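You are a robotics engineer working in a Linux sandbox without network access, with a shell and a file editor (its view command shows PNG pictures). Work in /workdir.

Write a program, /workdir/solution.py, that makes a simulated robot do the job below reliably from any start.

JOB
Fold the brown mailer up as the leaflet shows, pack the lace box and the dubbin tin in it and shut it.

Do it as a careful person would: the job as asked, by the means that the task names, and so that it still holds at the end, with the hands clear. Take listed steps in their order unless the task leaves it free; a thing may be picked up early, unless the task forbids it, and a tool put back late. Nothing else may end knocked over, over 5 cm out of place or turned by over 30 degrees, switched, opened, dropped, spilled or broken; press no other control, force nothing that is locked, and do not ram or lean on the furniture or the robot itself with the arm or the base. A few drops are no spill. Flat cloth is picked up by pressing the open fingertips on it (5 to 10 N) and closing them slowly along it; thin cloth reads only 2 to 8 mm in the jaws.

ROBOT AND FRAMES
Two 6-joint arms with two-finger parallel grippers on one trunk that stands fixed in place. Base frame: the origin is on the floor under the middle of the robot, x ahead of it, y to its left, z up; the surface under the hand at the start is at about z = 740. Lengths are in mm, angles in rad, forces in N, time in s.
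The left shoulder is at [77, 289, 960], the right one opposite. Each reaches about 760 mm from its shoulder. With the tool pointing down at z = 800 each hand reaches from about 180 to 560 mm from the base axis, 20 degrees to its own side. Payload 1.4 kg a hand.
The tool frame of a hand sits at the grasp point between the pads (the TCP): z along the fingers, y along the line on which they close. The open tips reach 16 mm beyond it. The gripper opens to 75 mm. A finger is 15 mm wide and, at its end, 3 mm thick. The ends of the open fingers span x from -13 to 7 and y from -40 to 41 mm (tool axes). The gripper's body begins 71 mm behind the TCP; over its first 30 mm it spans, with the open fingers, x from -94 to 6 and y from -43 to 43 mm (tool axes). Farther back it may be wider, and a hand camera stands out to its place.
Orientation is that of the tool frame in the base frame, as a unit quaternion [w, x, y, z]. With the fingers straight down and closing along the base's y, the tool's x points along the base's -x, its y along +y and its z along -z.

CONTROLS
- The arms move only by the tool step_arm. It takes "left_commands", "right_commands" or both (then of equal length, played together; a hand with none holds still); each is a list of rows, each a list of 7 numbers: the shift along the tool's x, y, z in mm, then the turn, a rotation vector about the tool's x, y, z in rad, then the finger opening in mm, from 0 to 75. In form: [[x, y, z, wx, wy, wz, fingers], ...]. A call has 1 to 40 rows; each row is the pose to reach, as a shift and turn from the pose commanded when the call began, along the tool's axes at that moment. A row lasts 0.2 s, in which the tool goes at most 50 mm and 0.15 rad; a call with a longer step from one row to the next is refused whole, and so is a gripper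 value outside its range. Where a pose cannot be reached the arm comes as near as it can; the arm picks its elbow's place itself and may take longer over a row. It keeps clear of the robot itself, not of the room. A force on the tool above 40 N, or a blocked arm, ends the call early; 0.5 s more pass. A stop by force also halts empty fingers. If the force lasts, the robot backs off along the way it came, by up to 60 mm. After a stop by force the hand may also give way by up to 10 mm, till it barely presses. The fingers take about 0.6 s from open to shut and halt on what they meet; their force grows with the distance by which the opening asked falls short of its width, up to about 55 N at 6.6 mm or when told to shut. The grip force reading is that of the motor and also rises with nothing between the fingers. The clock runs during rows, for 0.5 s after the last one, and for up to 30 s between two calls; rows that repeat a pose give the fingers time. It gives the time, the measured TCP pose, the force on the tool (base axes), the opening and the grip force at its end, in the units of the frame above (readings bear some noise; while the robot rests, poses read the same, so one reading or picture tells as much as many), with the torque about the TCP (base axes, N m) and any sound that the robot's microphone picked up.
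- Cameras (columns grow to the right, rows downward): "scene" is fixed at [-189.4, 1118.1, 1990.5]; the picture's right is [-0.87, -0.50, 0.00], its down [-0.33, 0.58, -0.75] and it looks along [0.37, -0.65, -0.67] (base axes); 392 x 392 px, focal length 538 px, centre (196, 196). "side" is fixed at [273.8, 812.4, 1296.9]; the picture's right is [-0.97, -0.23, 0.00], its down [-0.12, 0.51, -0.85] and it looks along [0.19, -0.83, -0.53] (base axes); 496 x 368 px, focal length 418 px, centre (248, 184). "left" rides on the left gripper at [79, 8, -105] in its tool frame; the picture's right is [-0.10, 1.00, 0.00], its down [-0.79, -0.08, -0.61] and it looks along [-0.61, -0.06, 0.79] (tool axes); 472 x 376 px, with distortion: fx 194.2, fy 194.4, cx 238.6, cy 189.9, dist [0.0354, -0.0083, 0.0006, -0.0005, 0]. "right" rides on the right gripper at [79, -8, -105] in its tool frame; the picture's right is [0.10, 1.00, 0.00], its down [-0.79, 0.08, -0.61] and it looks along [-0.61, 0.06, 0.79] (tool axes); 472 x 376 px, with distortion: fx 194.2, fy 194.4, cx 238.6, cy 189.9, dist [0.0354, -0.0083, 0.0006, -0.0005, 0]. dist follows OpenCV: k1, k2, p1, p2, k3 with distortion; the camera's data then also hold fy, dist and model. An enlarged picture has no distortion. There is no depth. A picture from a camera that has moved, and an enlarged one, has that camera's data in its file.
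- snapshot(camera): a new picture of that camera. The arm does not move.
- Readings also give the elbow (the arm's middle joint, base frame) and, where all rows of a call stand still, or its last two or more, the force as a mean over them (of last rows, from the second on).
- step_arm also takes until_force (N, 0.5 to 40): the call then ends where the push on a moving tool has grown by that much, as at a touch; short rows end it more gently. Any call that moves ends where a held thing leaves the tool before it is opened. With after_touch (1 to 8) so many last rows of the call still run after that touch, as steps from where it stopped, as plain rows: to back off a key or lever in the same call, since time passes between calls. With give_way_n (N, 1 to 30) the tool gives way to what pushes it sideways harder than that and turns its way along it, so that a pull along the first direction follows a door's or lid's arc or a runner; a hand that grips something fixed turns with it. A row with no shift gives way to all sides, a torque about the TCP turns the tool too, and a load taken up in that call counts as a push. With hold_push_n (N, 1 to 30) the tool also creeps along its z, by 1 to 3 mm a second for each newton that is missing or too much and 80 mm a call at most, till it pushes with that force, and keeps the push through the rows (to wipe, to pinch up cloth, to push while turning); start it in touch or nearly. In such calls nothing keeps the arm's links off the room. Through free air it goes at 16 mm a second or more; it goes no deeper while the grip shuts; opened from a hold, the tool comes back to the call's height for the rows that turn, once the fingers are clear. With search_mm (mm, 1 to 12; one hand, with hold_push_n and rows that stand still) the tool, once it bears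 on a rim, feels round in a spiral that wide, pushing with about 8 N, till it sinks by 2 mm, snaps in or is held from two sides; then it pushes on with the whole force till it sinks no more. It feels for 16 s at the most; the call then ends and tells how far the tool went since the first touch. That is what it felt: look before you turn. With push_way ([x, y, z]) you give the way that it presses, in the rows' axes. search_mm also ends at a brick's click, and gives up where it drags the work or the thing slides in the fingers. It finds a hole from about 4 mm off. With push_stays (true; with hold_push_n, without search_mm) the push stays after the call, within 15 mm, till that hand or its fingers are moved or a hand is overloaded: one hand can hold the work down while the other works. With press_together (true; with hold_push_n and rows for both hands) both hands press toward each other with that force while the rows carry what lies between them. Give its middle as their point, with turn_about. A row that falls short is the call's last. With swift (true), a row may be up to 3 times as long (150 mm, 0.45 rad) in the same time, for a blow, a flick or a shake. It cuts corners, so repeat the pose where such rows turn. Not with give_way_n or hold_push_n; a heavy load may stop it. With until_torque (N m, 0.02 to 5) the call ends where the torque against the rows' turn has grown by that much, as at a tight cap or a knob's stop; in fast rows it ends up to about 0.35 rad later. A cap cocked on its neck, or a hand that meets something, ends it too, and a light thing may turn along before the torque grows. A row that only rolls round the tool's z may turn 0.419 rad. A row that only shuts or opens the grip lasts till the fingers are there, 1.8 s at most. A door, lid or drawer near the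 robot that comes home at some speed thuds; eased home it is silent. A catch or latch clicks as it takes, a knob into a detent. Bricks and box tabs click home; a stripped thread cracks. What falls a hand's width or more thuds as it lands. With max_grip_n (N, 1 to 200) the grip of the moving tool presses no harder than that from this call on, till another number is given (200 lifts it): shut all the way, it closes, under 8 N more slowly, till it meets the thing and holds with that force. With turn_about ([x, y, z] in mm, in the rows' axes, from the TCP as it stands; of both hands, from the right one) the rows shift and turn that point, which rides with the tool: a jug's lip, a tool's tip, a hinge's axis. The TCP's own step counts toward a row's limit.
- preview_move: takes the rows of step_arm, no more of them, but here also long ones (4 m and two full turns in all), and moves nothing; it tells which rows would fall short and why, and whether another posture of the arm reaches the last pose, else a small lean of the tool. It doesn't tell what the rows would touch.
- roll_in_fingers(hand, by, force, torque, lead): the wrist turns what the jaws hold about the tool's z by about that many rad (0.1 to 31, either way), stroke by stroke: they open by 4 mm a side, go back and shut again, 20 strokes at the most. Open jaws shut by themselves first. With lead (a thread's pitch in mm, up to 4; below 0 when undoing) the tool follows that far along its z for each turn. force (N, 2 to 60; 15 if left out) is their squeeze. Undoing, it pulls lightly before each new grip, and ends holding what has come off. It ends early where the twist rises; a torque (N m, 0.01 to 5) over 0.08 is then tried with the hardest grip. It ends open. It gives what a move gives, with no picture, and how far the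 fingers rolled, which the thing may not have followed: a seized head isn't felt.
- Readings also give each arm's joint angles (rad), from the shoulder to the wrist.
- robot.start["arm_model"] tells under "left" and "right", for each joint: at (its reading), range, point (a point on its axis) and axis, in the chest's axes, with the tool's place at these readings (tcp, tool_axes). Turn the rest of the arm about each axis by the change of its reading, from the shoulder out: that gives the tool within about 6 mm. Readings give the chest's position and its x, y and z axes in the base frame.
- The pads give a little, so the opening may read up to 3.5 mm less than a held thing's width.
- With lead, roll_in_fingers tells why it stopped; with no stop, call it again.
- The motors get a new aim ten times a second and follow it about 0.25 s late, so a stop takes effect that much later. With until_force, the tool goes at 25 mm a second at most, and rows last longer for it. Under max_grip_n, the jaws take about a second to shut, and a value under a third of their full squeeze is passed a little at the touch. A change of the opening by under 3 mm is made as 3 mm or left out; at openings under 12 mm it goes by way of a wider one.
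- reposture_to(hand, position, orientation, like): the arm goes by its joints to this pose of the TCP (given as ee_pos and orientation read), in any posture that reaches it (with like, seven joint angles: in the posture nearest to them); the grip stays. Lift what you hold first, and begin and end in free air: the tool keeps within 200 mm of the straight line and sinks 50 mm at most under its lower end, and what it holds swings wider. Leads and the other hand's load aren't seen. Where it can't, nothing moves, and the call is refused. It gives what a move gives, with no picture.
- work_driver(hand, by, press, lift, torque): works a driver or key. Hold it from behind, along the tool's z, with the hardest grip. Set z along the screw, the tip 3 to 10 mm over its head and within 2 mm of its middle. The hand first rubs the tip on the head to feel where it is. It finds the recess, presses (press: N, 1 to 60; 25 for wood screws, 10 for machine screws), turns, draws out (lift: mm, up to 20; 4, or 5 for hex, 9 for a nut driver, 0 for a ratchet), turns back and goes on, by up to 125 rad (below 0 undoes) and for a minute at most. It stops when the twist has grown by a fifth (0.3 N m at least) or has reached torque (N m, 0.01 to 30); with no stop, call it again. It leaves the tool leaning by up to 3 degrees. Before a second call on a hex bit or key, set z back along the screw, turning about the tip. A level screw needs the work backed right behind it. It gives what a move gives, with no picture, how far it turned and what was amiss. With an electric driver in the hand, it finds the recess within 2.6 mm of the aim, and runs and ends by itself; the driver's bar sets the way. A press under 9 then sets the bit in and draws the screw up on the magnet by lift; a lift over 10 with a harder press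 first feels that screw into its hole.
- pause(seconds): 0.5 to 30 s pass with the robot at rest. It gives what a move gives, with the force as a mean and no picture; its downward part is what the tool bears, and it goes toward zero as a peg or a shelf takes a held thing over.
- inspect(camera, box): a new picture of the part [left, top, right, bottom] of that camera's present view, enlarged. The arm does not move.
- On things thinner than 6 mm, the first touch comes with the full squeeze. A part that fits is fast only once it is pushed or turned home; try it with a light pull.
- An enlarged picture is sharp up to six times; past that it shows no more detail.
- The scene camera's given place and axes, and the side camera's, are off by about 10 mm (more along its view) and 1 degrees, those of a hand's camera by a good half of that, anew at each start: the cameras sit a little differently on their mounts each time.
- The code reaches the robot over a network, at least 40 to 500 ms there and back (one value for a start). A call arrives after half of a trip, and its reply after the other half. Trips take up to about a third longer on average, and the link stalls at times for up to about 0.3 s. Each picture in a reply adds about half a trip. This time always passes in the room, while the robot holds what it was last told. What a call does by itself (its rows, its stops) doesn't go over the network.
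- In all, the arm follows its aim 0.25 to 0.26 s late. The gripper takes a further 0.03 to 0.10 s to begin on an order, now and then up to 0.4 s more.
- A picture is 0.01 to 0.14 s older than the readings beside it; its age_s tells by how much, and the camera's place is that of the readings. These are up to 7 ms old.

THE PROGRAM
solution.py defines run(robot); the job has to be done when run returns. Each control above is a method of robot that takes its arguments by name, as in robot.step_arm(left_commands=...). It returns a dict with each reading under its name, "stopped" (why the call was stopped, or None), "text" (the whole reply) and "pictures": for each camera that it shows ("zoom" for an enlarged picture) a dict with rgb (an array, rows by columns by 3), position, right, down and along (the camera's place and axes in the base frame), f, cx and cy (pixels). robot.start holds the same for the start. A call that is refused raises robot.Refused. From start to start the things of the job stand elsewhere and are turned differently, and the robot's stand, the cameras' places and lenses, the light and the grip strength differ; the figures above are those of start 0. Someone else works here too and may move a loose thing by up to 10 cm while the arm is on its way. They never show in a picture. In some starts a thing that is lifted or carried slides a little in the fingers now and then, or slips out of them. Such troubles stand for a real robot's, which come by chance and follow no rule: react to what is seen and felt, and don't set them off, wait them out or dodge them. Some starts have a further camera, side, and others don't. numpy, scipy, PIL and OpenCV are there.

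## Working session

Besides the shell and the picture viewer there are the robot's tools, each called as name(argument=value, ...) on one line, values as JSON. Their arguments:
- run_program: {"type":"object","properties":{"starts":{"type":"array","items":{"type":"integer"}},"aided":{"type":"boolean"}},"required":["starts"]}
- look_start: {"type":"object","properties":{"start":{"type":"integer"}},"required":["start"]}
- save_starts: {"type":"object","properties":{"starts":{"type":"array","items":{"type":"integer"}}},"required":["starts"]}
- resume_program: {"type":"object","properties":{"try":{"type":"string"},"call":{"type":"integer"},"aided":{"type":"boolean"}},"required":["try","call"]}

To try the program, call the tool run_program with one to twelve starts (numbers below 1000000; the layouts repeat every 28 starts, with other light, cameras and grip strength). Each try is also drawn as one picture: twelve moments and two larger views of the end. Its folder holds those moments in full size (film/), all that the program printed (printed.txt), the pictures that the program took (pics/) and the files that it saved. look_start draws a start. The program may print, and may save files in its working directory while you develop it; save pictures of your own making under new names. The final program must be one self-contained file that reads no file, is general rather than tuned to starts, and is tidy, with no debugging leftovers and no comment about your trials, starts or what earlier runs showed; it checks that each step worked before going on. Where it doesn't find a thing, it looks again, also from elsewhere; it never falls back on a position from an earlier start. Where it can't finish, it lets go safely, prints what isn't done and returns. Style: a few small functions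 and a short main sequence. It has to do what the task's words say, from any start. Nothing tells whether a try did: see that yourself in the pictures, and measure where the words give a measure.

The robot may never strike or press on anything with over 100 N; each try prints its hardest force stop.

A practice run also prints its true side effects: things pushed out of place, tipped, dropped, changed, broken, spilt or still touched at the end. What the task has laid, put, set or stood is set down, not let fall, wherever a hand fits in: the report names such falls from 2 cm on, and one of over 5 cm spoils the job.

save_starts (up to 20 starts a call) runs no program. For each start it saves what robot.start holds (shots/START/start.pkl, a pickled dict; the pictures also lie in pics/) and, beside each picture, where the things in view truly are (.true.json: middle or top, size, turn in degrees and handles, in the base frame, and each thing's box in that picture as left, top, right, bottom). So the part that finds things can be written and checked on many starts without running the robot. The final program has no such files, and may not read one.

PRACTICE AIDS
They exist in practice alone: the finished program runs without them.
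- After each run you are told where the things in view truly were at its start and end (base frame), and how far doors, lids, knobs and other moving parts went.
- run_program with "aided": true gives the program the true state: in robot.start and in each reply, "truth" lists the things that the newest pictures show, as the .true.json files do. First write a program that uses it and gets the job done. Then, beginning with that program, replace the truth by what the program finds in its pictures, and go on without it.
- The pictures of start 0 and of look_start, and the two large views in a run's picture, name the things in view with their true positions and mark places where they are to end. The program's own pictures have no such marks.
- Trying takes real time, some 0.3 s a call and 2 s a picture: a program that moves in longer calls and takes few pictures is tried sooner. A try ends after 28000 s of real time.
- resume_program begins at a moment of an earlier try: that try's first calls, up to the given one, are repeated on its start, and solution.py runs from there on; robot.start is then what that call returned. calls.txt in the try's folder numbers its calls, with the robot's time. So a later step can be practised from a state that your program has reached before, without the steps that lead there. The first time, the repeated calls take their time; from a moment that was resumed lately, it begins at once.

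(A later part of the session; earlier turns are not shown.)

```bash
cd /workdir; ls; ls src runs | head -100; cat runs/041_start0/printed.txt
```

```text
__pycache__
b.sh
cache
cal2.pkl
cal41.pkl
clear.py
dev
geo.py
kit.py
last.py
mont.py
pics
runs
shots
solution.py
src
start0
t.py
t1.py
t2.py
t3.py
v
runs:
003_start2
004_start0
005_start0
006_start13
006_start2
006_start41
007_start0
008_start0
009_start0
010_start0
011_start0
012_start0
013_start0
014_start0
015_start0
016_start0
017_start0
018_start0
019_start0
020_start0
021_start0
022_start0
023_start0
024_start0
025_start0
026_start0
027_start0
028_start0
029_start0
030_start0
031_start0
032_start0
033_start0
034_start0
035_start0
036_start0
037_start0
038_start0
039_start0
040_start0
041_start0

src:
a_geom.py
b_arm.py
c_vis.py
d_card.py
dev.py
e_see.py
f_bench.py
g_fold.py
x1.py
x10.py
x10b.py
x11.py
x12.py
x13.py
x2.py
x3.py
x4.py
x5.py
x6.py
x7.py
x8.py
x9.py
x9b.py
overfold #96 [12.5 -0.7 18.4] F [ -8.   -1.9 -16.4] g0 M[372.0, -38.0, 741.0],0.0,t0 bw=157 fw=17 l=-14 lbe=-66 rbe=-66 tf=17
back done #100 [160.   -0.6 109.2] F [ 0.3 -0.7  0.1] g0 M[372.0, -38.0, 742.0],0.0,t0 bw=89 fw=18 lbe=-34 rbe=-34 tf=19
held #105 [ 26.9 -11.3   1.2] F [ -1.3   1.6 -27.8] g0 M[374.0, -33.0, 741.0],2.0,t0 bw=77 fw=18 l=-3 lbe=-34 rbe=-23
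overfold #110 [ 11.9 -25.9  16.4] F [ -8.2  -0.3 -14.4] g0 M[374.0, -33.0, 741.0],2.0,t0 bw=76 fw=160 l=-3 lbe=-34 lfe=-76 rbe=-23 rfe=-76
front done #114 [198.7 -23.9 117.4] F [-0.6  0.8  0.1] g0 M[374.0, -33.0, 742.0],2.0,t0 bw=77 fw=92 l=-2 lbe=-34 lfe=-41 rbe=-23 rfe=-41 tf=65
  seen #116 [370.4 -26.3] 3.3 s=2.3 {'f': 92, 't': 25, 'b': 79, 'l': -7} 0.5s | true M[374.0, -33.0, 742.0],2.0,t0 bw=77 fw=92 l=-2 lbe=-34 lfe=-41 rbe=-23 rfe=-41 tf=65
pinched #120 [-60.9 -35.2  39.2] F [ 0.2  0.2 -0.3] g2 M[375.0, -33.0, 743.0],3.0,t1 bw=77 fw=89 l=-1 lbe=-34 lfe=-41 rfe=-41 tf=65
  seen #126 [398.   -6.5] -89.0 s=0.9 {'f': 86, 't': 25, 'b': 79, 'l': -4} 0.8s | true M[400.0, -13.0, 742.0],-90.0,t0 lbe=-30 lfe=-41 rbe=-29 rfe=-41 row=1
pinned #129 [13.6 -6.6  2.3] F [ -4.6   1.1 -25.4] g0 M[410.0, -24.0, 741.0],-92.0,t0 bw=77 fw=90 l=-3 lbe=-24 lfe=-41 rfe=-41 row=1
front ear #133 [ 73.5 -46.9  20.5] F [-3.   0.8  0.3] g0 M[430.0, -16.0, 741.0],-82.0,t0 bw=76 fw=106 l=-2 lbe=-22 lfe=-41 rfe=-140
front ear off #135 [191.3  -1.  108.8] F [ 0.1  1.5 -0.1] g0 M[430.0, -16.0, 741.0],-82.0,t0 bw=76 fw=92 l=-2 lbe=-22 lfe=-41 rfe=-78
back ear #139 [83.3 43.4 21.6] F [-9.2 -0.1 -2.7] g0 M[430.0, -16.0, 741.0],-82.0,t0 bw=76 fw=100 lbe=-22 lfe=-41 rbe=-22 rfe=-79
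back ear off #141 [189.9   1.2 107.7] F [ 0.9 -0.8  0.4] g0 M[430.0, -16.0, 741.0],-82.0,t0 bw=76 fw=90 l=-2 lbe=-22 lfe=-41 rfe=-78
raised #156 [213.2  -6.8 101.3] F [1.4 1.4 0.1] g75 M[430.0, -17.0, 741.0],-81.0,t0 bw=76 fw=90 l=-2 lbe=-22 lfe=-41 rfe=-78
swept #161 [163.   -9.4  85.3] F [ 0.6 -0.6  0.7] g40 M[430.0, -17.0, 741.0],-81.0,t0 bw=76 fw=90 l=-2 lbe=-22 lfe=-41 rfe=-78
jaw (122, 88) 42 40 #163 [120.5 -10.4  87.6] F [-0.6  0.   0.4] g40 M[430.0, -17.0, 741.0],-81.0,t0 bw=76 fw=90 l=-2 lbe=-22 lfe=-41 rbe=-22 rfe=-78
jaw (100, 85) 40 40 #165 [ 97.4 -11.6  87.3] F [-0.5  0.1  0.3] g40 M[430.0, -17.0, 741.0],-81.0,t0 bw=76 fw=90 l=-2 lbe=-22 lfe=-41 rbe=-22 rfe=-78
jaw (87, 82) 40 40 #167 [ 84.3 -11.5  84.9] F [-0.1 -0.4 -1.6] g40 M[430.0, -17.0, 741.0],-81.0,t0 bw=76 fw=90 l=-2 lbe=-22 lfe=-41 rbe=-22 rfe=-78
jaw (79, 76) 40 40 #169 [ 78.6 -14.   74.4] F [-0.8  0.6 -1.5] g40 M[430.0, -17.0, 741.0],-81.0,t0 bw=76 fw=90 l=-2 lbe=-22 lfe=-41 rbe=-22 rfe=-78
jaw (72, 65) 40 40 #171 [ 76.3 -12.   61.3] F [-3.3  1.3 -4. ] g40 M[430.0, -17.0, 741.0],-81.0,t0 bw=76 fw=91 l=-2 lbe=-22 lfe=-41 rbe=-22 rfe=-85
jaw (70, 54) 35 37 #173 [73.9 -0.9 58. ] F [-11.    1.7 -13.6] g36 M[430.0, -17.0, 741.0],-81.0,t0 bw=76 fw=106 l=-2 lbe=-22 lfe=-41 rbe=-22 rfe=-108
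jaw (74, 44) 28 30 #175 [76.1 -2.1 55.3] F [-18.7   6.5 -27.7] g31 M[430.0, -17.0, 741.0],-81.0,t0 bw=76 fw=106 l=-2 lbe=-22 lfe=-41 rbe=-22 rfe=-117
STOP 176 stopped in row 1 (right hand): the force on the tool passed its limit at 51 N (the readings are from after the stop); the commanded pose is now the measured one
pinched #177 [89.5 -6.  45.8] F [-0.3  1.5 -0.6] g29 M[434.0, -11.0, 742.0],-80.0,t0 bw=76 fw=105 l=-1 lbe=-22 lfe=-41 rbe=-22 rfe=-90
opened #179 [89.3 -6.5 44.1] F [-0.6  1.2  0.3] g35 M[434.0, -11.0, 742.0],-80.0,t0 bw=76 fw=105 l=-1 lbe=-22 lfe=-41 rbe=-22 rfe=-81
done #181 [ 88.8  -5.8 120.4] F [-0.6  0.1  1.1] g35 M[434.0, -11.0, 742.0],-80.0,t0 bw=76 fw=104 l=-1 lbe=-22 lfe=-41 rfe=-79
```

```bash
cd /workdir; cat src/a_geom.py src/b_arm.py src/c_vis.py src/d_card.py
```

```text
import cv2
import numpy as np
from scipy.ndimage import map_coordinates
from scipy.optimize import least_squares
from scipy.spatial.transform import Rotation

inv, norm = np.linalg.inv, np.linalg.norm


class Failed(Exception):
    """A step that could not be completed."""


# ---------------------------------------------------------------- poses

def pose(p=(0, 0, 0), R=np.eye(3)):
    T = np.eye(4)
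    T[:3, :3], T[:3, 3] = R, p
    return T


def rot(v):
    return cv2.Rodrigues(np.array(v, float))[0]


def rotvec(R):
    return Rotation.from_matrix(R).as_rotvec()


def rx(deg):
    return rot([np.radians(deg), 0, 0])


def ry(deg):
    return rot([0, np.radians(deg), 0])


def rz(deg):
    return rot([0, 0, np.radians(deg)])


def apply(T, P):
    return np.asarray(P, float) @ T[:3, :3].T + T[:3, 3]


def twist(x):
    """A small displacement: three shifts in mm and three turns in degrees."""
    return pose(x[:3], rot(np.radians(x[3:6])))


def untwist(T):
    return np.r_[T[:3, 3], np.degrees(rotvec(T[:3, :3]))]


def between(A, B, t):
    return pose(A[:3, 3] + t * (B[:3, 3] - A[:3, 3]), A[:3, :3] @ rot(t * rotvec(A[:3, :3].T @ B[:3, :3])))


def heading(T):
    return np.degrees(np.arctan2(T[1, 0], T[0, 0]))


def wrap(deg):
    return (deg + 180) % 360 - 180


# ---------------------------------------------------------------- arms

SIDE = {'left': 1, 'right': -1}
OTHER = {'left': 'right', 'right': 'left'}
Q_LOW = np.array([-2.58, -1.535, .035, -1.535, .035, -2.059])
Q_HIGH = np.array([3.02, 2.059, 3.054, 1.535, 3.106, 2.059])
MASSES = [(1, (0, 0, 132), 1.47), (2, (-54, 0, 121), .98), (3, (-54, 0, 58), .47), (4, (0, 0, 5), .4), (5, (0, 0, 60), .75)]
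SOFTNESS = np.array([.0038, .004, .0035, .056, .05, .05])
FLEX = np.radians([.05, .05, .05, .4, .4, .4])
DOWN = np.diag([-1., 1, -1])
TIP = pose((0, 0, 16))


def joint_axes(s):
    return np.array([(0, 0, -s), (0, 1, 0), (0, 1, 0), (0, 1, 0), (-s, 0, 0), (0, 0, -s)], float)


def links(s, q):
    """The frames of the six links and of the TCP; s is 1 for the left arm and -1 for the right."""
    places = [(60, 300 * s, 960), (20, 0, 0), (0, 0, 264), (-60, 0, 245), (0, 0, 74), (0, 0, 0)]
    T, out = np.eye(4), []
    for p, axis, angle in zip(places, joint_axes(s), q - [0, 0, 0, 0, np.pi / 2, 0]):
        T = T @ pose(p, rot(axis * angle))
        out.append(T)
    return out + [T @ pose((44, 0, 166.6))]


def solve_joints(s, T):
    """The joint angles for a TCP pose, and their margin in rad (negative where it is out of reach)."""
    R = T[:3, :3]
    w = T[:3, 3] - R @ [44, 0, 166.6] - [60, 300 * s, 960]
    azimuth = np.arctan2(w[1], w[0])
    Z = rot([0, 0, -azimuth])
    w, z = Z @ w, Z @ R[:, 2]
    pitch, yaw = np.arctan2(z[0], z[2]) % (2 * np.pi), np.arcsin(np.clip(z[1], -1, 1))
    r, u, fore = w[0] - 74 * np.sin(pitch) - 20, w[2] - 74 * np.cos(pitch), np.hypot(60, 245)
    c = (r * r + u * u - 264 ** 2 - fore ** 2) / (2 * 264 * fore)
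    bend = np.arccos(np.clip(c, -1, 1))
    shoulder = np.arctan2(r, u) - np.arctan2(fore * np.sin(bend), 264 + fore * np.cos(bend))
    elbow = bend + np.arctan2(60, 245)
    M = (rot([0, pitch, 0]) @ rot([-yaw, 0, 0])).T @ Z @ R
    q = np.array([-s * azimuth, shoulder, elbow, pitch - shoulder - elbow, np.pi / 2 + s * yaw, -s * np.arctan2(M[1, 0], M[0, 0])])
    return q, min((q - Q_LOW).min(), (Q_HIGH - q).min(), bend - .3 if c < 1 else .7 - c)


def gravity_torque(s, q):
    L = links(s, q)
    weights = np.array([[*apply(L[k], p), 1] for k, p, _ in MASSES]) * np.array([[m] for *_, m in MASSES])
    beyond = np.cumsum(weights[::-1], 0)[::-1]
    torque = np.zeros(6)
    for j in range(1, 5):
        x, y, _ = beyond[j - 1, :3] - beyond[j - 1, 3] * L[j][:3, 3]
        torque[j] = L[j][:3, :3] @ joint_axes(s)[j] @ [-y, x, 0] * 9.81e-3
    return torque


class Arm:
    """One arm with its errors: joint zeros (6), camera mount (6), foot (3) and sag (2)."""
    SPREAD = np.array([2.] * 6 + [4, 6, 7, 1.5, 1.5, 2.] + [3, 6, 1.5] + [.02, .2])

    def __init__(self, name, start):
        self.name, self.s, self.errors = name, SIDE[name], np.zeros(17)
        self.given_mount = inv(self.read(start)) @ camera_pose(start['pictures'][name])
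        self.command, self.gap = self.read(start), start[name + '_finger_gap']

    def read(self, reply):
        w, x, y, z = reply[self.name + '_orientation']
        return pose(reply[self.name + '_ee_pos'], Rotation.from_quat([x, y, z, w]).as_matrix())

    def joints(self, reply):
        return np.delete(np.array(reply[self.name + '_joint angles'], float), 2)

    def bend(self, q, e):
        give = np.repeat([.05 + e[15], .5 + e[16]], 3)
        return np.radians(e[:6] + give * gravity_torque(self.s, q))

    def true(self, q, e=None):
        """Where the fingertips really are at these joint readings."""
        e = self.errors if e is None else e
        return pose(e[12:15]) @ links(self.s, q + self.bend(q, e))[-1] @ TIP

    def mount(self, e=None):
        """The camera in the fingertip frame."""
        return inv(TIP) @ self.given_mount @ twist((self.errors if e is None else e)[6:12])

    def solve(self, T):
        """The joint readings that put the fingertips at T, and their margin."""
        q, margin = solve_joints(self.s, pose(-self.errors[12:15]) @ T @ inv(TIP))
        q = q - self.bend(q, self.errors)
        return q, min(margin, (q - Q_LOW).min(), (Q_HIGH - q).min())

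    def aim(self, T):
        q, margin = self.solve(T)
        if margin < 0:
            raise Failed(f'the {self.name} hand cannot reach {np.round(T[:3, 3])} {np.round(q, 2)}')
        return links(self.s, q)[-1]

    def torques(self, q, force, point=(0, 0, 0)):
        L = links(self.s, q)
        tip = apply(L[-1] @ TIP, point)
        return np.array([L[j][:3, :3] @ axis @ np.cross(tip - L[j][:3, 3], force) for j, axis in enumerate(joint_axes(self.s))]) / 1000

    def pressing(self, T, force, point=(0, 0, 0)):
        """The pose to ask for so that the soft arm, with its fingertips at T, presses with this force at a point of them."""
        q = self.solve(T)[0]
        return self.true(q + SOFTNESS * self.torques(q, force, point))

    def target(self):
        return self.true(solve_joints(self.s, self.command)[0])

    def swing(self, A, B):
        """A path from A to B that is straight in the joints."""
        a, b = self.solve(A)[0], self.solve(B)[0]
        return [self.true(a + (b - a) * t) for t in np.linspace(0, 1, int(abs(a - b).max() / .1) + 2)[1:-1]] + [B]


def spaced(A, path, step, turn):
    out = []
    for B in path:
        n = int(max(norm(B[:3, 3] - A[:3, 3]) / step, norm(rotvec(A[:3, :3].T @ B[:3, :3])) / turn) - 1e-6) + 1
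        out += [between(A, B, (k + 1) / n) for k in range(n)]
        A = B
    return out


class Rig:
    """Both arms, moved by the true poses of their fingertips."""

    def __init__(self, robot):
        self.robot, self.reply = robot, robot.start
        self.arms = {h: Arm(h, robot.start) for h in SIDE}

    def at(self, h):
        arm, q = self.arms[h], self.arms[h].joints(self.reply)
        return arm.true(q + FLEX * arm.torques(q, self.force(h)))

    def force(self, h):
        return np.array(self.reply[h + '_contact_force'])

    def move(self, paths, gaps=None, step=30, turn=.12, rest=0, **options):
        """Plays paths (hand: pose or list of poses) together; returns why the robot stopped, if it did."""
        rows = {}
        for h in {**paths, **(gaps or {})}:
            arm, path = self.arms[h], paths.get(h)
            arm.gap = (gaps or {}).get(h, arm.gap)
            path = [] if path is None else spaced(arm.target(), path if isinstance(path, list) else [path], step, turn)
            rows[h] = [arm.aim(T) for T in path] or [arm.command]
        n = max(map(len, rows.values())) + rest
        for k in range(0, n, 40):
            if self.play({h: (r + r[-1:] * n)[k:min(n, k + 40)] for h, r in rows.items()}, options):
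                return self.reply['stopped']

    def play(self, rows, options):
        commands = {}
        for h, path in rows.items():
            steps = [inv(self.arms[h].command) @ T for T in path]
            commands[h + '_commands'] = [np.r_[T[:3, 3], rotvec(T[:3, :3]), self.arms[h].gap].tolist() for T in steps]
        self.reply = self.robot.step_arm(**commands, **options)
        for h, path in rows.items():
            self.arms[h].command = self.arms[h].read(self.reply) if self.reply['stopped'] else path[-1]
        return self.reply['stopped']

    def look(self, camera):
        """A new picture; that of a hand's camera carries the arm's joint readings."""
        picture = self.robot.snapshot(camera=camera)['pictures'][camera]
        if camera in SIDE:
            picture.update(hand=camera, joints=self.arms[camera].joints(self.reply))
        return picture

    def eye(self, picture, e=None):
        """Where the camera of this picture really was."""
        if 'hand' not in picture:
            return camera_pose(picture)
        arm = self.arms[picture['hand']]
        return arm.true(picture['joints'], e) @ arm.mount(e)


# ---------------------------------------------------------------- the flat blank and the cameras

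TABLE, CARD = 740., 3.
HALF = np.array([
    (0, -111), (7, -113.5), (10.5, -121.7), (95, -121.7), (95, -120), (125, -118), (150, -103.5), (150, -66), (146, -62),
    (98, -62), (98, -60.3), (161.5, -60.3), (161.5, -56.8), (229, -53.8), (229, -43), (232, -42), (232, -22), (229, -21),
    (229, 21), (232, 22), (232, 42), (229, 43), (229, 53.8), (161.5, 56.8), (161.5, 60.3), (98, 60.3), (98, 62), (146, 62),
    (150, 66), (150, 103.5), (125, 118), (95, 120), (88, 123), (101, 128.5), (113, 137.5), (128, 153.5), (141, 173),
    (141, 212), (88, 229), (87.5, 236.4), (82, 236.4), (82, 275), (80, 283), (76, 289), (70, 292.5), (63, 293.5), (0, 293.5)])
OUTLINE = np.vstack([HALF, (HALF * [-1, 1])[-2:0:-1]])


def camera_pose(c):
    return pose(c['position'], Rotation.from_matrix(np.c_[c['right'], c['down'], c['along']]).as_matrix())


def pixels(c, P):
    """Projects points given in the camera's frame."""
    z = np.maximum(P[..., 2], 1.)
    x, y = P[..., 0] / z, P[..., 1] / z
    if 'dist' in c:
        k, r = c['dist'], np.minimum(x * x + y * y, 3.)
        g = 1 + k[0] * r + k[1] * r * r
        x, y = x * g + 2 * k[2] * x * y + k[3] * (r + 2 * x * x), y * g + k[2] * (r + 2 * y * y) + 2 * k[3] * x * y
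    return np.stack([c['f'] * x + c['cx'] - .5, c.get('fy', c['f']) * y + c['cy'] - .5], -1)


def sample(image, u):
    return map_coordinates(image, [u[..., 1], u[..., 0]], order=1, cval=np.nan)


def shades(c):
    """How brown (above 0) or teal (below 0) each pixel is, and its red level."""
    if 'shades' not in c:
        rgb = cv2.GaussianBlur(c['rgb'].astype(np.float32), (0, 0), .6)
        c['shades'] = (rgb[..., 0] - rgb[..., 1]) / (rgb.sum(2) + 20), rgb[..., 0]
    return c['shades']


def rim(polygon, step=4.):
    """Points along the longer edges of a polygon, with their outward normals."""
    P, N = [], []
    for a, b in zip(polygon, np.roll(polygon, -1, 0)):
        length = norm(b - a)
        if length >= 8:
            n = int(length / step)
            P += [[*(a + (b - a) * (k + .5) / n), 0] for k in range(n)]
            N += [[(b - a)[1] / length, (a - b)[0] / length, 0]] * n
    return np.array(P), np.array(N)


def across(c, X, P, along, out, reach):
    """Short pixel lines across a model's edge: their middles, directions, offsets and points."""
    u = pixels(c, apply(X, P))
    t = pixels(c, apply(X, P + along)) - u
    n = np.c_[t[:, 1], -t[:, 0]] / (norm(t, axis=1)[:, None] + 1e-9)
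    n *= np.sign(((pixels(c, apply(X, P + out)) - u) * n).sum(1))[:, None]
    s = np.arange(-reach - 4, reach + 4.1, .5)
    return u, n, s[8:-8], u[:, None] + n[:, None] * s[None, :, None]


def peak(d, s):
    """The offset and height of the top of each row of d."""
    d = np.nan_to_num(d)
    i, k = np.arange(len(d)), np.clip(d.argmax(1), 1, d.shape[1] - 2)
    a, b, c = d[i, k - 1], d[i, k], d[i, k + 1]
    return s[k] + .25 * np.clip((a - c) / np.minimum(a - 2 * b + c, -1e-6), -1, 1), b


def card_edges(c, X, P, N, reach):
    """Where the picture turns from card to table across these edge points."""
    u, n, s, lines = across(c, X, P, np.cross([0, 0, 1], N), N, reach)
    hue, red = (sample(m, lines) for m in shades(c))
    drop = np.where((hue[:, 2:-14] > .02) & (hue[:, 16:] < -.05), 1 - red[:, 9:-7] / red[:, 7:-9], 0)
    offset, height = peak(drop, s)
    ok = (height > .08) & (apply(X, P)[:, 2] > 20)
    return P[ok], (u + n * offset[:, None])[ok], n[ok]


def edge_misses(c, X, edges):
    P, found, n = edges
    return ((pixels(c, apply(X, P)) - found) * n).sum(1)


def fit_outline(c, X, reaches=(26, 20, 14, 10, 6, 4, 3, 2)):
    """Refines X, the flat blank in the camera's frame; also gives the weight matrix of its error."""
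    P, N = rim(OUTLINE)
    P, N = (v[(abs(abs(P[:, 1]) - 61) > 2) | (abs(P[:, 0]) > 150)] for v in (P, N))
    for reach in reaches:
        edges = card_edges(c, X, P, N, reach)
        if len(edges[0]) < 70:
            return None
        hold = np.repeat([reach * .1 if reach > 5 else .02, .05], 3)
        fit = least_squares(lambda x: np.r_[edge_misses(c, twist(x) @ X, edges), x * hold], np.zeros(6), loss='cauchy', f_scale=reach / 5)
        X = twist(fit.x) @ X
    if np.median(abs(fit.fun[:-6])) > .5:
        return None
    spread = inv(fit.jac.T @ fit.jac) * 1.5 ** 2 + np.diag([.6, .6, .6, .15, .15, .15]) ** 2
    return X, np.linalg.cholesky(inv(spread)).T


def finger_edges(arm, pictures):
    """The outline of the open fingers in the hand's pictures, which ties the camera to the fingertips."""
    c = pictures[0]
    green = cv2.GaussianBlur(np.mean([p['rgb'][..., 1] for p in pictures], 0), (0, 0), .6)
    z = np.r_[np.arange(-24., -3, 2), np.arange(-62., -31, 2)]
    side = np.c_[0 * z + 6, 37.5 + np.interp(z, [-68, -27, 0], [24.4, 7.4, 3.1]), z]
    slope = np.c_[0 * z, np.where(z > -27, -.16, -.41), 0 * z + 1]
    P = np.vstack([side, [(6, 39.2, .3)] * 6])
    along = np.vstack([slope, [(0, 1, 0)] * 6])
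    out = np.array([(0, 1, 0)] * len(z) + [(0, 0, 1)] * 6)
    P, along, out = (np.vstack([v, v * [1, -1, 1]]) for v in (P, along, out))
    X = inv(arm.mount())
    for reach in (24, 16, 10, 5, 3):
        u, n, s, lines = across(c, X, P, along, out, reach)
        g = sample(green, lines)
        offset, height = peak((g[:, 10:-6] - g[:, 6:-10]) / g[:, 6:-10], s)
        ok = (height > .1) & ((out[:, 2] == 0) | (reach < 12))
        edges = P[ok], (u + n * offset[:, None])[ok], n[ok]
        fit = least_squares(lambda x: np.r_[edge_misses(c, twist(x) @ X, edges), x * np.repeat([.1, .5], 3)], np.zeros(6), loss='cauchy', f_scale=reach / 5)
        X = twist(fit.x) @ X
    return edges


def on_table(x):
    """The mailer's frame from its place and heading: x to its right, y to its back, z up from the top of its floor."""
    return pose((x[0], x[1], TABLE + CARD), rz(x[2]))


def calibrate(rig, views, M):
    """Fits both arms' errors and the blank's place to views (picture, blank in the camera, weight)."""
    own = {h: [v[0] for v in views if v[0]['hand'] == h] for h in SIDE}
    fingers = {h: finger_edges(rig.arms[h], own[h]) for h in SIDE}

    def misses(x):
        e = {'left': x[3:20], 'right': x[20:]}
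        out = [W @ untwist(inv(rig.eye(c, e[c['hand']])) @ on_table(x) @ inv(X)) for c, X, W in views]
        for h, arm in rig.arms.items():
            out += [e[h] / Arm.SPREAD, edge_misses(own[h][0], inv(arm.mount(e[h])), fingers[h])]
        return np.concatenate(out)

    fit = least_squares(misses, np.r_[M[:2, 3], heading(M), np.zeros(34)], loss='soft_l1', f_scale=1.5, ftol=1e-4)
    rig.arms['left'].errors, rig.arms['right'].errors = fit.x[3:20], fit.x[20:]
    return on_table(fit.x), np.sqrt((fit.fun[:6 * len(views)].reshape(-1, 6) ** 2).mean(1))


def hand(h, p, lean=0., tip=0., roll=0.):
    """A fingertip pose, written for the right hand (the left is its mirror image) with x to the right and y ahead.
    At rest the fingers point down and the camera faces the robot. roll swings the camera to the hand's own side,
    then tip points the fingers away from the robot and lean points them at the middle."""
    s = -SIDE[h]
    return pose((s * p[0], p[1], p[2]), ry(s * lean) @ rx(tip) @ rz(s * roll + 90) @ DOWN)


# ---------------------------------------------------------------- the mailer's panels

def panels():
    """Each panel's parent, a point of its crease, its way outward and its outline, all on the flat blank."""
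    def whole(half):
        return half + [(-x, y) for x, y in half[::-1]]

    out = {'floor': (None, (0, 0), (0, 1), whole([(98, -59), (98, 59)])),
           'front': ('floor', (0, -59), (0, -1), whole([(10.5, -121.7), (95, -121.7), (95, -59)])),
           'back': ('floor', (0, 59), (0, 1), whole([(95, 59), (95, 122)])),
           'lid': ('back', (0, 122), (0, 1), whole([(87.5, 122), (87.5, 236.4)])),
           'tuck': ('lid', (0, 236.4), (0, 1), whole([(82, 236.4), (82, 275), (76, 289), (63, 293.5)]))}
    ear = [(95, 62), (146, 62), (150, 66), (150, 103.5), (125, 118), (95, 120)]
    for h, s in SIDE.items():
        for name, parent, shape in (
                ('outer', 'floor', [(98.3, -60.3), (161.3, -60.3), (161.3, 60.3), (98.3, 60.3)]),
                ('top', h + ' outer', [(161.3, -56.8), (168.1, -56.8), (168.1, 56.8), (161.3, 56.8)]),
                ('inner', h + ' top', [(168.1, -56.5), (229, -53.8), (229, 53.8), (168.1, 56.5)]),
                ('front ear', 'front', [(x, -y) for x, y in ear[::-1]]), ('back ear', 'back', ear),
                ('wing', 'lid', [(87.3, 123), (101, 128.5), (113, 137.5), (128, 153.5), (141, 173), (141, 212), (87.3, 229)])):
            out[f'{h} {name}'] = (parent, (-s * shape[0][0], 0), (-s, 0), [(-s * x, y) for x, y in shape])
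    return out


PANELS = panels()


def folded(name, angles):
    """The move that takes a panel from the flat blank to its place at these crease angles."""
    parent, point, way, _ = PANELS[name]
    if parent is None:
        return np.eye(4)
    crease = pose((*point, -CARD / 2))
    turn = rot(np.radians(angles.get(name, 0.)) * np.array([way[1], -way[0], 0]))
    return folded(parent, angles) @ crease @ pose(R=turn) @ inv(crease)
```

```bash
cd /workdir; cat src/e_see.py src/f_bench.py
```

```text
# ---------------------------------------------------------------- seeing the part-folded mailer

def counterclockwise(polygon):
    P = np.array(polygon, float)
    return P if cv2.contourArea(P.astype(np.float32), True) > 0 else P[::-1]


RIMS = {name: rim(counterclockwise(panel[3])) for name, panel in PANELS.items()}
CORNERS = {name: np.array([(x, y, z) for x, y in panel[3] for z in (0, -CARD)]) for name, panel in PANELS.items()}


def covered(c, X, angles):
    """The pixels that the mailer would cover, X being its frame as seen from the camera."""
    mask = np.zeros(c['rgb'].shape[:2], np.uint8)
    for name in PANELS:
        P = apply(X @ folded(name, angles), np.vstack([CORNERS[name], RIMS[name][0][::6]]))
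        P = P[P[:, 2] > 15]
        if len(P) > 2:
            cv2.fillConvexPoly(mask, cv2.convexHull((pixels(c, P) * 8).astype(np.int32)), 1, shift=3)
    return mask


def silhouette(c, X, angles, reach):
    """For each panel, the rim points that stand against the table, and where the picture shows them."""
    mask, out = covered(c, X, angles), {}
    tint = cv2.GaussianBlur(c['rgb'][..., 0].astype(np.float32) - c['rgb'][..., 1], (0, 0), .7)
    for name, (P, N) in RIMS.items():
        Y, along = X @ folded(name, angles), np.cross([0, 0, 1], N)
        u, n, _, _ = across(c, Y, P, along, N, reach)
        P = P - np.outer(((pixels(c, apply(Y, P - [0, 0, CARD])) - u) * n).sum(1) > 0, [0, 0, CARD])
        u, n, s, lines = across(c, Y, P, along, N, reach)
        hue, t = sample(shades(c)[0], lines), sample(tint, lines)
        offset, height = peak(np.where((hue[:, 4:-12] > .02) & (hue[:, 13:-3] < -.05), t[:, 7:-9] - t[:, 9:-7], 0), s)
        ok = (height > 4) & (apply(Y, P)[:, 2] > 40) & (sample(mask.astype(np.float32), u + 2.5 * n) < .5)
        if ok.any():
            out[name] = P[ok], (u + n * offset[:, None])[ok], n[ok]
    return out


def likeness(views, M, angles):
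    """Card that the model covers, less table that it covers."""
    hues = [shades(c)[0][covered(c, inv(E) @ M, angles) > 0] for c, E in views]
    return sum((hue > .02).sum() - 2 * (hue < -.05).sum() for hue in hues)


def fit_mailer(views, M, angles, doubt, reaches=(16, 10, 6, 4, 3)):
    """Refines the mailer's place and the crease angles named in doubt (name: degrees) from views (picture, camera).
    Also gives the spread of the place, in mm at a corner of the floor."""
    angles, names = dict(angles), list(doubt)
    for name in [name for name in names if doubt[name] > 10] * 2:
        tries = angles.get(name, 0) + np.linspace(-1, 1, 21) * 2 * doubt[name]
        angles[name] = max(tries, key=lambda a: likeness(views, M, {**angles, name: a}) - abs(a - tries[10]))
    x0 = np.r_[M[:2, 3], heading(M), [angles.get(name, 0) for name in names]]
    x, spread = x0, np.r_[10, 10, 5, [doubt[name] for name in names]]

    def misses(x, edges, scale):
        now = {**angles, **dict(zip(names, x[3:]))}
        off = [edge_misses(c, inv(E) @ on_table(x) @ folded(name, now), e) for (c, E), own in zip(views, edges) for name, e in own.items()]
        return np.concatenate([(x - x0) / spread] + [np.sign(r) * scale * np.sqrt(np.log1p((r / scale) ** 2)) for r in off])

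    for reach in reaches:
        edges = [silhouette(c, inv(E) @ on_table(x), {**angles, **dict(zip(names, x[3:]))}, reach) for c, E in views]
        fit = least_squares(misses, x, args=(edges, max(1, reach / 4)), bounds=(x0 - 3 * spread, x0 + 3 * spread), ftol=1e-3)
        x = fit.x
    variance = np.diag(np.linalg.pinv(fit.jac.T @ fit.jac)) * 9
    return on_table(x), {**angles, **dict(zip(names, x[3:]))}, np.sqrt(variance[:3] @ [1, 1, 4])


CELL = 4.
GRID = np.stack(np.meshgrid(np.arange(80., 880, CELL), np.arange(-660., 760, CELL), indexing='ij'), -1)


def from_above(c, E, image, z=TABLE):
    """An image of this picture laid out on the grid of the table; zero where it doesn't show."""
    P = apply(inv(E), np.dstack([GRID, np.full(GRID.shape[:2], z)]))
    return np.nan_to_num(sample(image.astype(np.float32), pixels(c, P))) * (P[..., 2] > 40)


def search_blank(views):
    """The place at which the flat blank's shape best matches the views, and the share of it that agrees."""
    seen = np.clip(sum(from_above(c, E, 1. * (shades(c)[0] > .02) - (shades(c)[0] < -.05)) for c, E in views), -1, 1)
    seen, best = cv2.copyMakeBorder(seen.astype(np.float32), 82, 82, 82, 82, cv2.BORDER_CONSTANT), (0, None)
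    for turn in range(-180, 180, 4):
        shape = np.zeros((165, 165), np.uint8)
        cv2.fillPoly(shape, [np.int32((OUTLINE @ rz(turn)[:2, :2].T / CELL + 82)[:, ::-1] * 8)], 1, shift=3)
        shape = 2. * shape - cv2.dilate(shape, np.ones((13, 13)))
        score = cv2.matchTemplate(seen, shape.astype(np.float32), cv2.TM_CCORR) / abs(shape).sum()
        if score.max() > best[0]:
            best = score.max(), on_table([*GRID.reshape(-1, 2)[score.argmax()], turn])
    return best[1], best[0]


# ---------------------------------------------------------------- working on the mailer

class Bench(Rig):
    """The arms and the mailer. Places are measured from the middle of the mailer's floor, along those of its axes
    that point most nearly to the moving hand's own side (x) and away from the robot (y)."""

    def __init__(self, robot):
        super().__init__(robot)
        self.M, self.angles = None, {}

    @property
    def frame(self):
        return self.M @ pose(R=rz(-90 - 90 * round(heading(self.M) / 90)))

    def spot(self, h, p, tilt, force=(0, 0, 0), pad=0.):
        """The pose that puts the fingertips, or the pad this far outward of their middle, at p, pressing with this force."""
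        point = np.array([0, pad * SIDE[h], 0])
        T = self.frame @ hand(h, p, *tilt) @ pose(-point)
        return self.arms[h].pressing(T, self.frame[:3, :3] @ (np.array(force) * [-SIDE[h], 1, 1]), point)

    def where(self, h, pad=0.):
        return apply(inv(self.frame) @ self.at(h), (0, pad * SIDE[h], 0)) * [-SIDE[h], 1, 1]

    def push(self, h):
        """The force with which the hand pushes."""
        return self.force(h) @ self.frame[:3, :3] * [SIDE[h], -1, -1]

    def travel(self, poses, gaps=None):
        """Swings the hands through free air."""
        self.move({h: self.arms[h].swing(self.arms[h].target(), T) for h, T in poses.items()}, gaps, step=45, turn=.14)

    def rise(self, heights):
        self.move({h: pose((0, 0, up)) @ self.at(h) for h, up in heights.items()}, step=20)

    def hold(self, h, p, tilt, newtons=26, height=50, brace=0):
        """Comes down on the card and pins it to the table."""
        self.travel({h: self.spot(h, (*p, height), tilt)}, {h: 0})
        self.move({h: [self.spot(h, (*p, 14), tilt), self.spot(h, (*p, 5), tilt)] +
                   [self.spot(h, (*p, 1), tilt, (0, 0, -n)) for n in np.linspace(0, newtons, 6)] + [self.spot(h, (*p, 1), tilt, (-brace, 0, -newtons))]}, step=20, rest=1)

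    def measure(self, hands, doubt=None):
        """Updates the mailer's place and the doubted crease angles from the hands' cameras."""
        pictures = [self.look(h) for h in hands]
        views = [(c, self.eye(c)) for c in pictures]
        self.M, self.angles, spread = fit_mailer(views, self.M, self.angles, doubt or {})
        return spread


def pin(bench, h, p, up=0., force=(0, 0, 0)):
    """The leaning fingertip over the place p of the table, turned so that the hand stays in reach."""
    swing = SIDE[h] * np.clip((p[0] - 380) * .3, -45, 30)
    return bench.arms[h].pressing(on_table([*p[:2], swing - 90]) @ hand(h, (0, 0, up), 40), np.array(force))


def slide(bench, shift):
    """Slides the flat blank under one fingertip."""
    start = apply(bench.M, (0, 20, 0))
    h = 'left' if start[1] + shift[1] / 2 > 0 else 'right'
    line = start + np.outer(np.linspace(0, 1.1, int(norm(shift) / 10) + 2), [*shift, 0])
    force = np.array([*(4 * shift / norm(shift)), -10])
    bench.travel({h: pin(bench, h, start, 40), OTHER[h]: lookout(bench, OTHER[h], 230)}, {h: 0})
    bench.move({h: [pin(bench, h, start, up) for up in (20, 6)] + [pin(bench, h, start, 0, (0, 0, -n)) for n in (1, 5, 10)] +
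                [pin(bench, h, p, 0, force) for p in line] + [pin(bench, h, line[-1], 0, force * k) for k in (1, .6, .2)] +
                [pin(bench, h, line[-1], up) for up in (15, 50)]}, step=40)
    bench.M = pose((*shift, 0)) @ bench.M


def best_stroke(M, turn):
    """The hand and the arc along which it can turn the blank the farthest by pushing one of its edges."""
    P, N = rim(OUTLINE, 8)
    best = (0, 0)
    for p, n in zip(P, N):
        lever, start = np.sign(turn) * np.cross(n, p)[2], p + 12 * n
        if lever > 150 and cv2.pointPolygonTest(OUTLINE.astype(np.float32), tuple(start[:2]), True) < -11:
            arc = np.array([M[:3, 3] + rz(a) @ M[:3, :3] @ start for a in np.linspace(0, turn + 4 * np.sign(turn), int(abs(turn) / 3) + 3)])
            for h, s in SIDE.items():
                fine = (abs(arc[:, 0] - 385) < 178) & (s * (arc[:, 1] - M[1, 3]) > 70) & (norm(arc[:, :2] - [60, 300 * s], axis=1) < 540)
                count = np.cumprod(fine).sum()
                if (count, lever) > best[:2]:
                    best = count, lever, h, arc[:count]
    return best[2:]


def swivel(bench, turn):
    """Turns the flat blank about one fingertip, which pins its middle, by pushing an edge with the other."""
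    h, arc = best_stroke(bench.M, turn)
    o, middle = OTHER[h], bench.M[:3, 3]

    def at(p, up, force=(0, 0, 0)):
        T = on_table([*p[:2], -90]) @ hand(h, (0, 0, up), 8, np.clip((p[0] - 400) / 5, 0, 30), 35)
        return bench.arms[h].pressing(T, np.array(force))

    pull = np.gradient(arc, axis=0)
    pull = 3 * pull / norm(pull, axis=1)[:, None] - [0, 0, 3]
    pushes = [at(arc[0], up) for up in (25, 10, 2, -3)] + [at(p, -3, f) for p, f in zip(arc[[0, *range(len(arc))]], [(0, 0, -3), *pull])]
    pins = [pin(bench, o, middle, up) for up in (20, 6)] + [pin(bench, o, middle, 0, (0, 0, -n)) for n in np.minimum(7, 1 + 3 * np.arange(len(pushes) - 2))]
    bench.travel({h: at(arc[0], 50), o: pin(bench, o, middle, 40)}, {h: 0, o: 0})
    bench.move({h: pushes + [at(arc[-1], up) for up in (-3, -3, 10, 50)], o: pins + [pins[-1]] + [pin(bench, o, middle, up) for up in (0, 15, 50)]}, step=45)


def lookout(bench, h, out=150):
    """A pose beside the mailer from which the hand's camera sees it."""
    x, y = np.clip(bench.M[:2, 3], [340, -60], [420, 120])
    return on_table([x, y, -90]) @ hand(h, (out, -30, 130), 15)


def find_blank(bench):
    bench.travel({h: lookout(bench, h) for h in SIDE})
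    views = [(c, bench.eye(c)) for c in map(bench.look, SIDE)]
    bench.M = fit_mailer(views, search_blank(views)[0], {}, {})[0]


def lay_out(bench, place, note=lambda *a: 0):
    """Brings the flat blank to this place with its lid to the left."""
    for _ in range(14):
        shift, turn = place - bench.M[:2, 3], -heading(bench.M)
        if norm(shift) > (14 if abs(turn) < 5 else 35):
            slide(bench, shift)
        elif abs(turn) >= 5:
            swivel(bench, turn)
        else:
            return
        find_blank(bench); note(shift, turn)
    raise Failed('the blank would not slide into place')


def polar(hinge, r, angle, under=0., y=0.):
    """The point of a flap that is r from its hinge (x, z) and so far under it, and the way in which the flap rises."""
    s, c = np.sin(np.radians(angle)), np.cos(np.radians(angle))
    return np.array([hinge[0] + r * c + under * s, y, hinge[1] + r * s - under * c]), np.array([-s, 0, c])


def prise(bench, h, hinge, edge, y, lean, push, top, note):
    """The pad of the outer finger pushes a flap's edge toward its hinge and carries it up; tells if it kept hold."""
    def at(p, force=(0, 0, 0)):
        return bench.spot(h, p, (lean,), force, 37.5)

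    def arc(angle):
        p, up = polar((hinge, low), edge - hinge, angle, y=y)
        return at(p, up * min(4, angle / 4) + np.array([-up[2], 0, up[0]]) * push)

    bench.move({h: [at((edge + 8, y, z)) for z in (30, 8, 3, -1, -3, -5)]}, {h: 75}, rest=1)
    low = bench.where(h, 37.5)[2]; note('down')
    bench.move({h: [at((edge, y, low), (-4, 0, -1)), at((edge, y, low), (-push, 0, -2))]}, step=4, rest=1); note('push')
    for lo in np.arange(0, top, top / 3):
        bench.move({h: [arc(angle) for angle in np.linspace(lo, lo + top / 3, 4)[1:]]}, step=2); note(f'arc{lo + top / 3:.0f}')
    p = bench.where(h, 37.5)
    bench.move({h: [at(p + [2, 0, 0]), at((edge + 12, y, p[2]))]}, step=15); note('off')
    return np.hypot(p[0] - hinge, p[2] - low) > edge - hinge - 18


def raise_flap(bench, h, hinge, edge, y, top, note):
    """Creases a flap that lies flat, until a fingertip fits under it."""
    bench.travel({h: bench.spot(h, (edge + 8, y, 50), (8,), pad=37.5)}, {h: 75})
    prise(bench, h, hinge, edge, y, 8, 24, 33, note)
    ok = prise(bench, h, hinge, edge, y, 30, 10, top, note)
    bench.move({h: bench.spot(h, (edge + 20, y, 90), (20,), pad=37.5)})
    return ok
```

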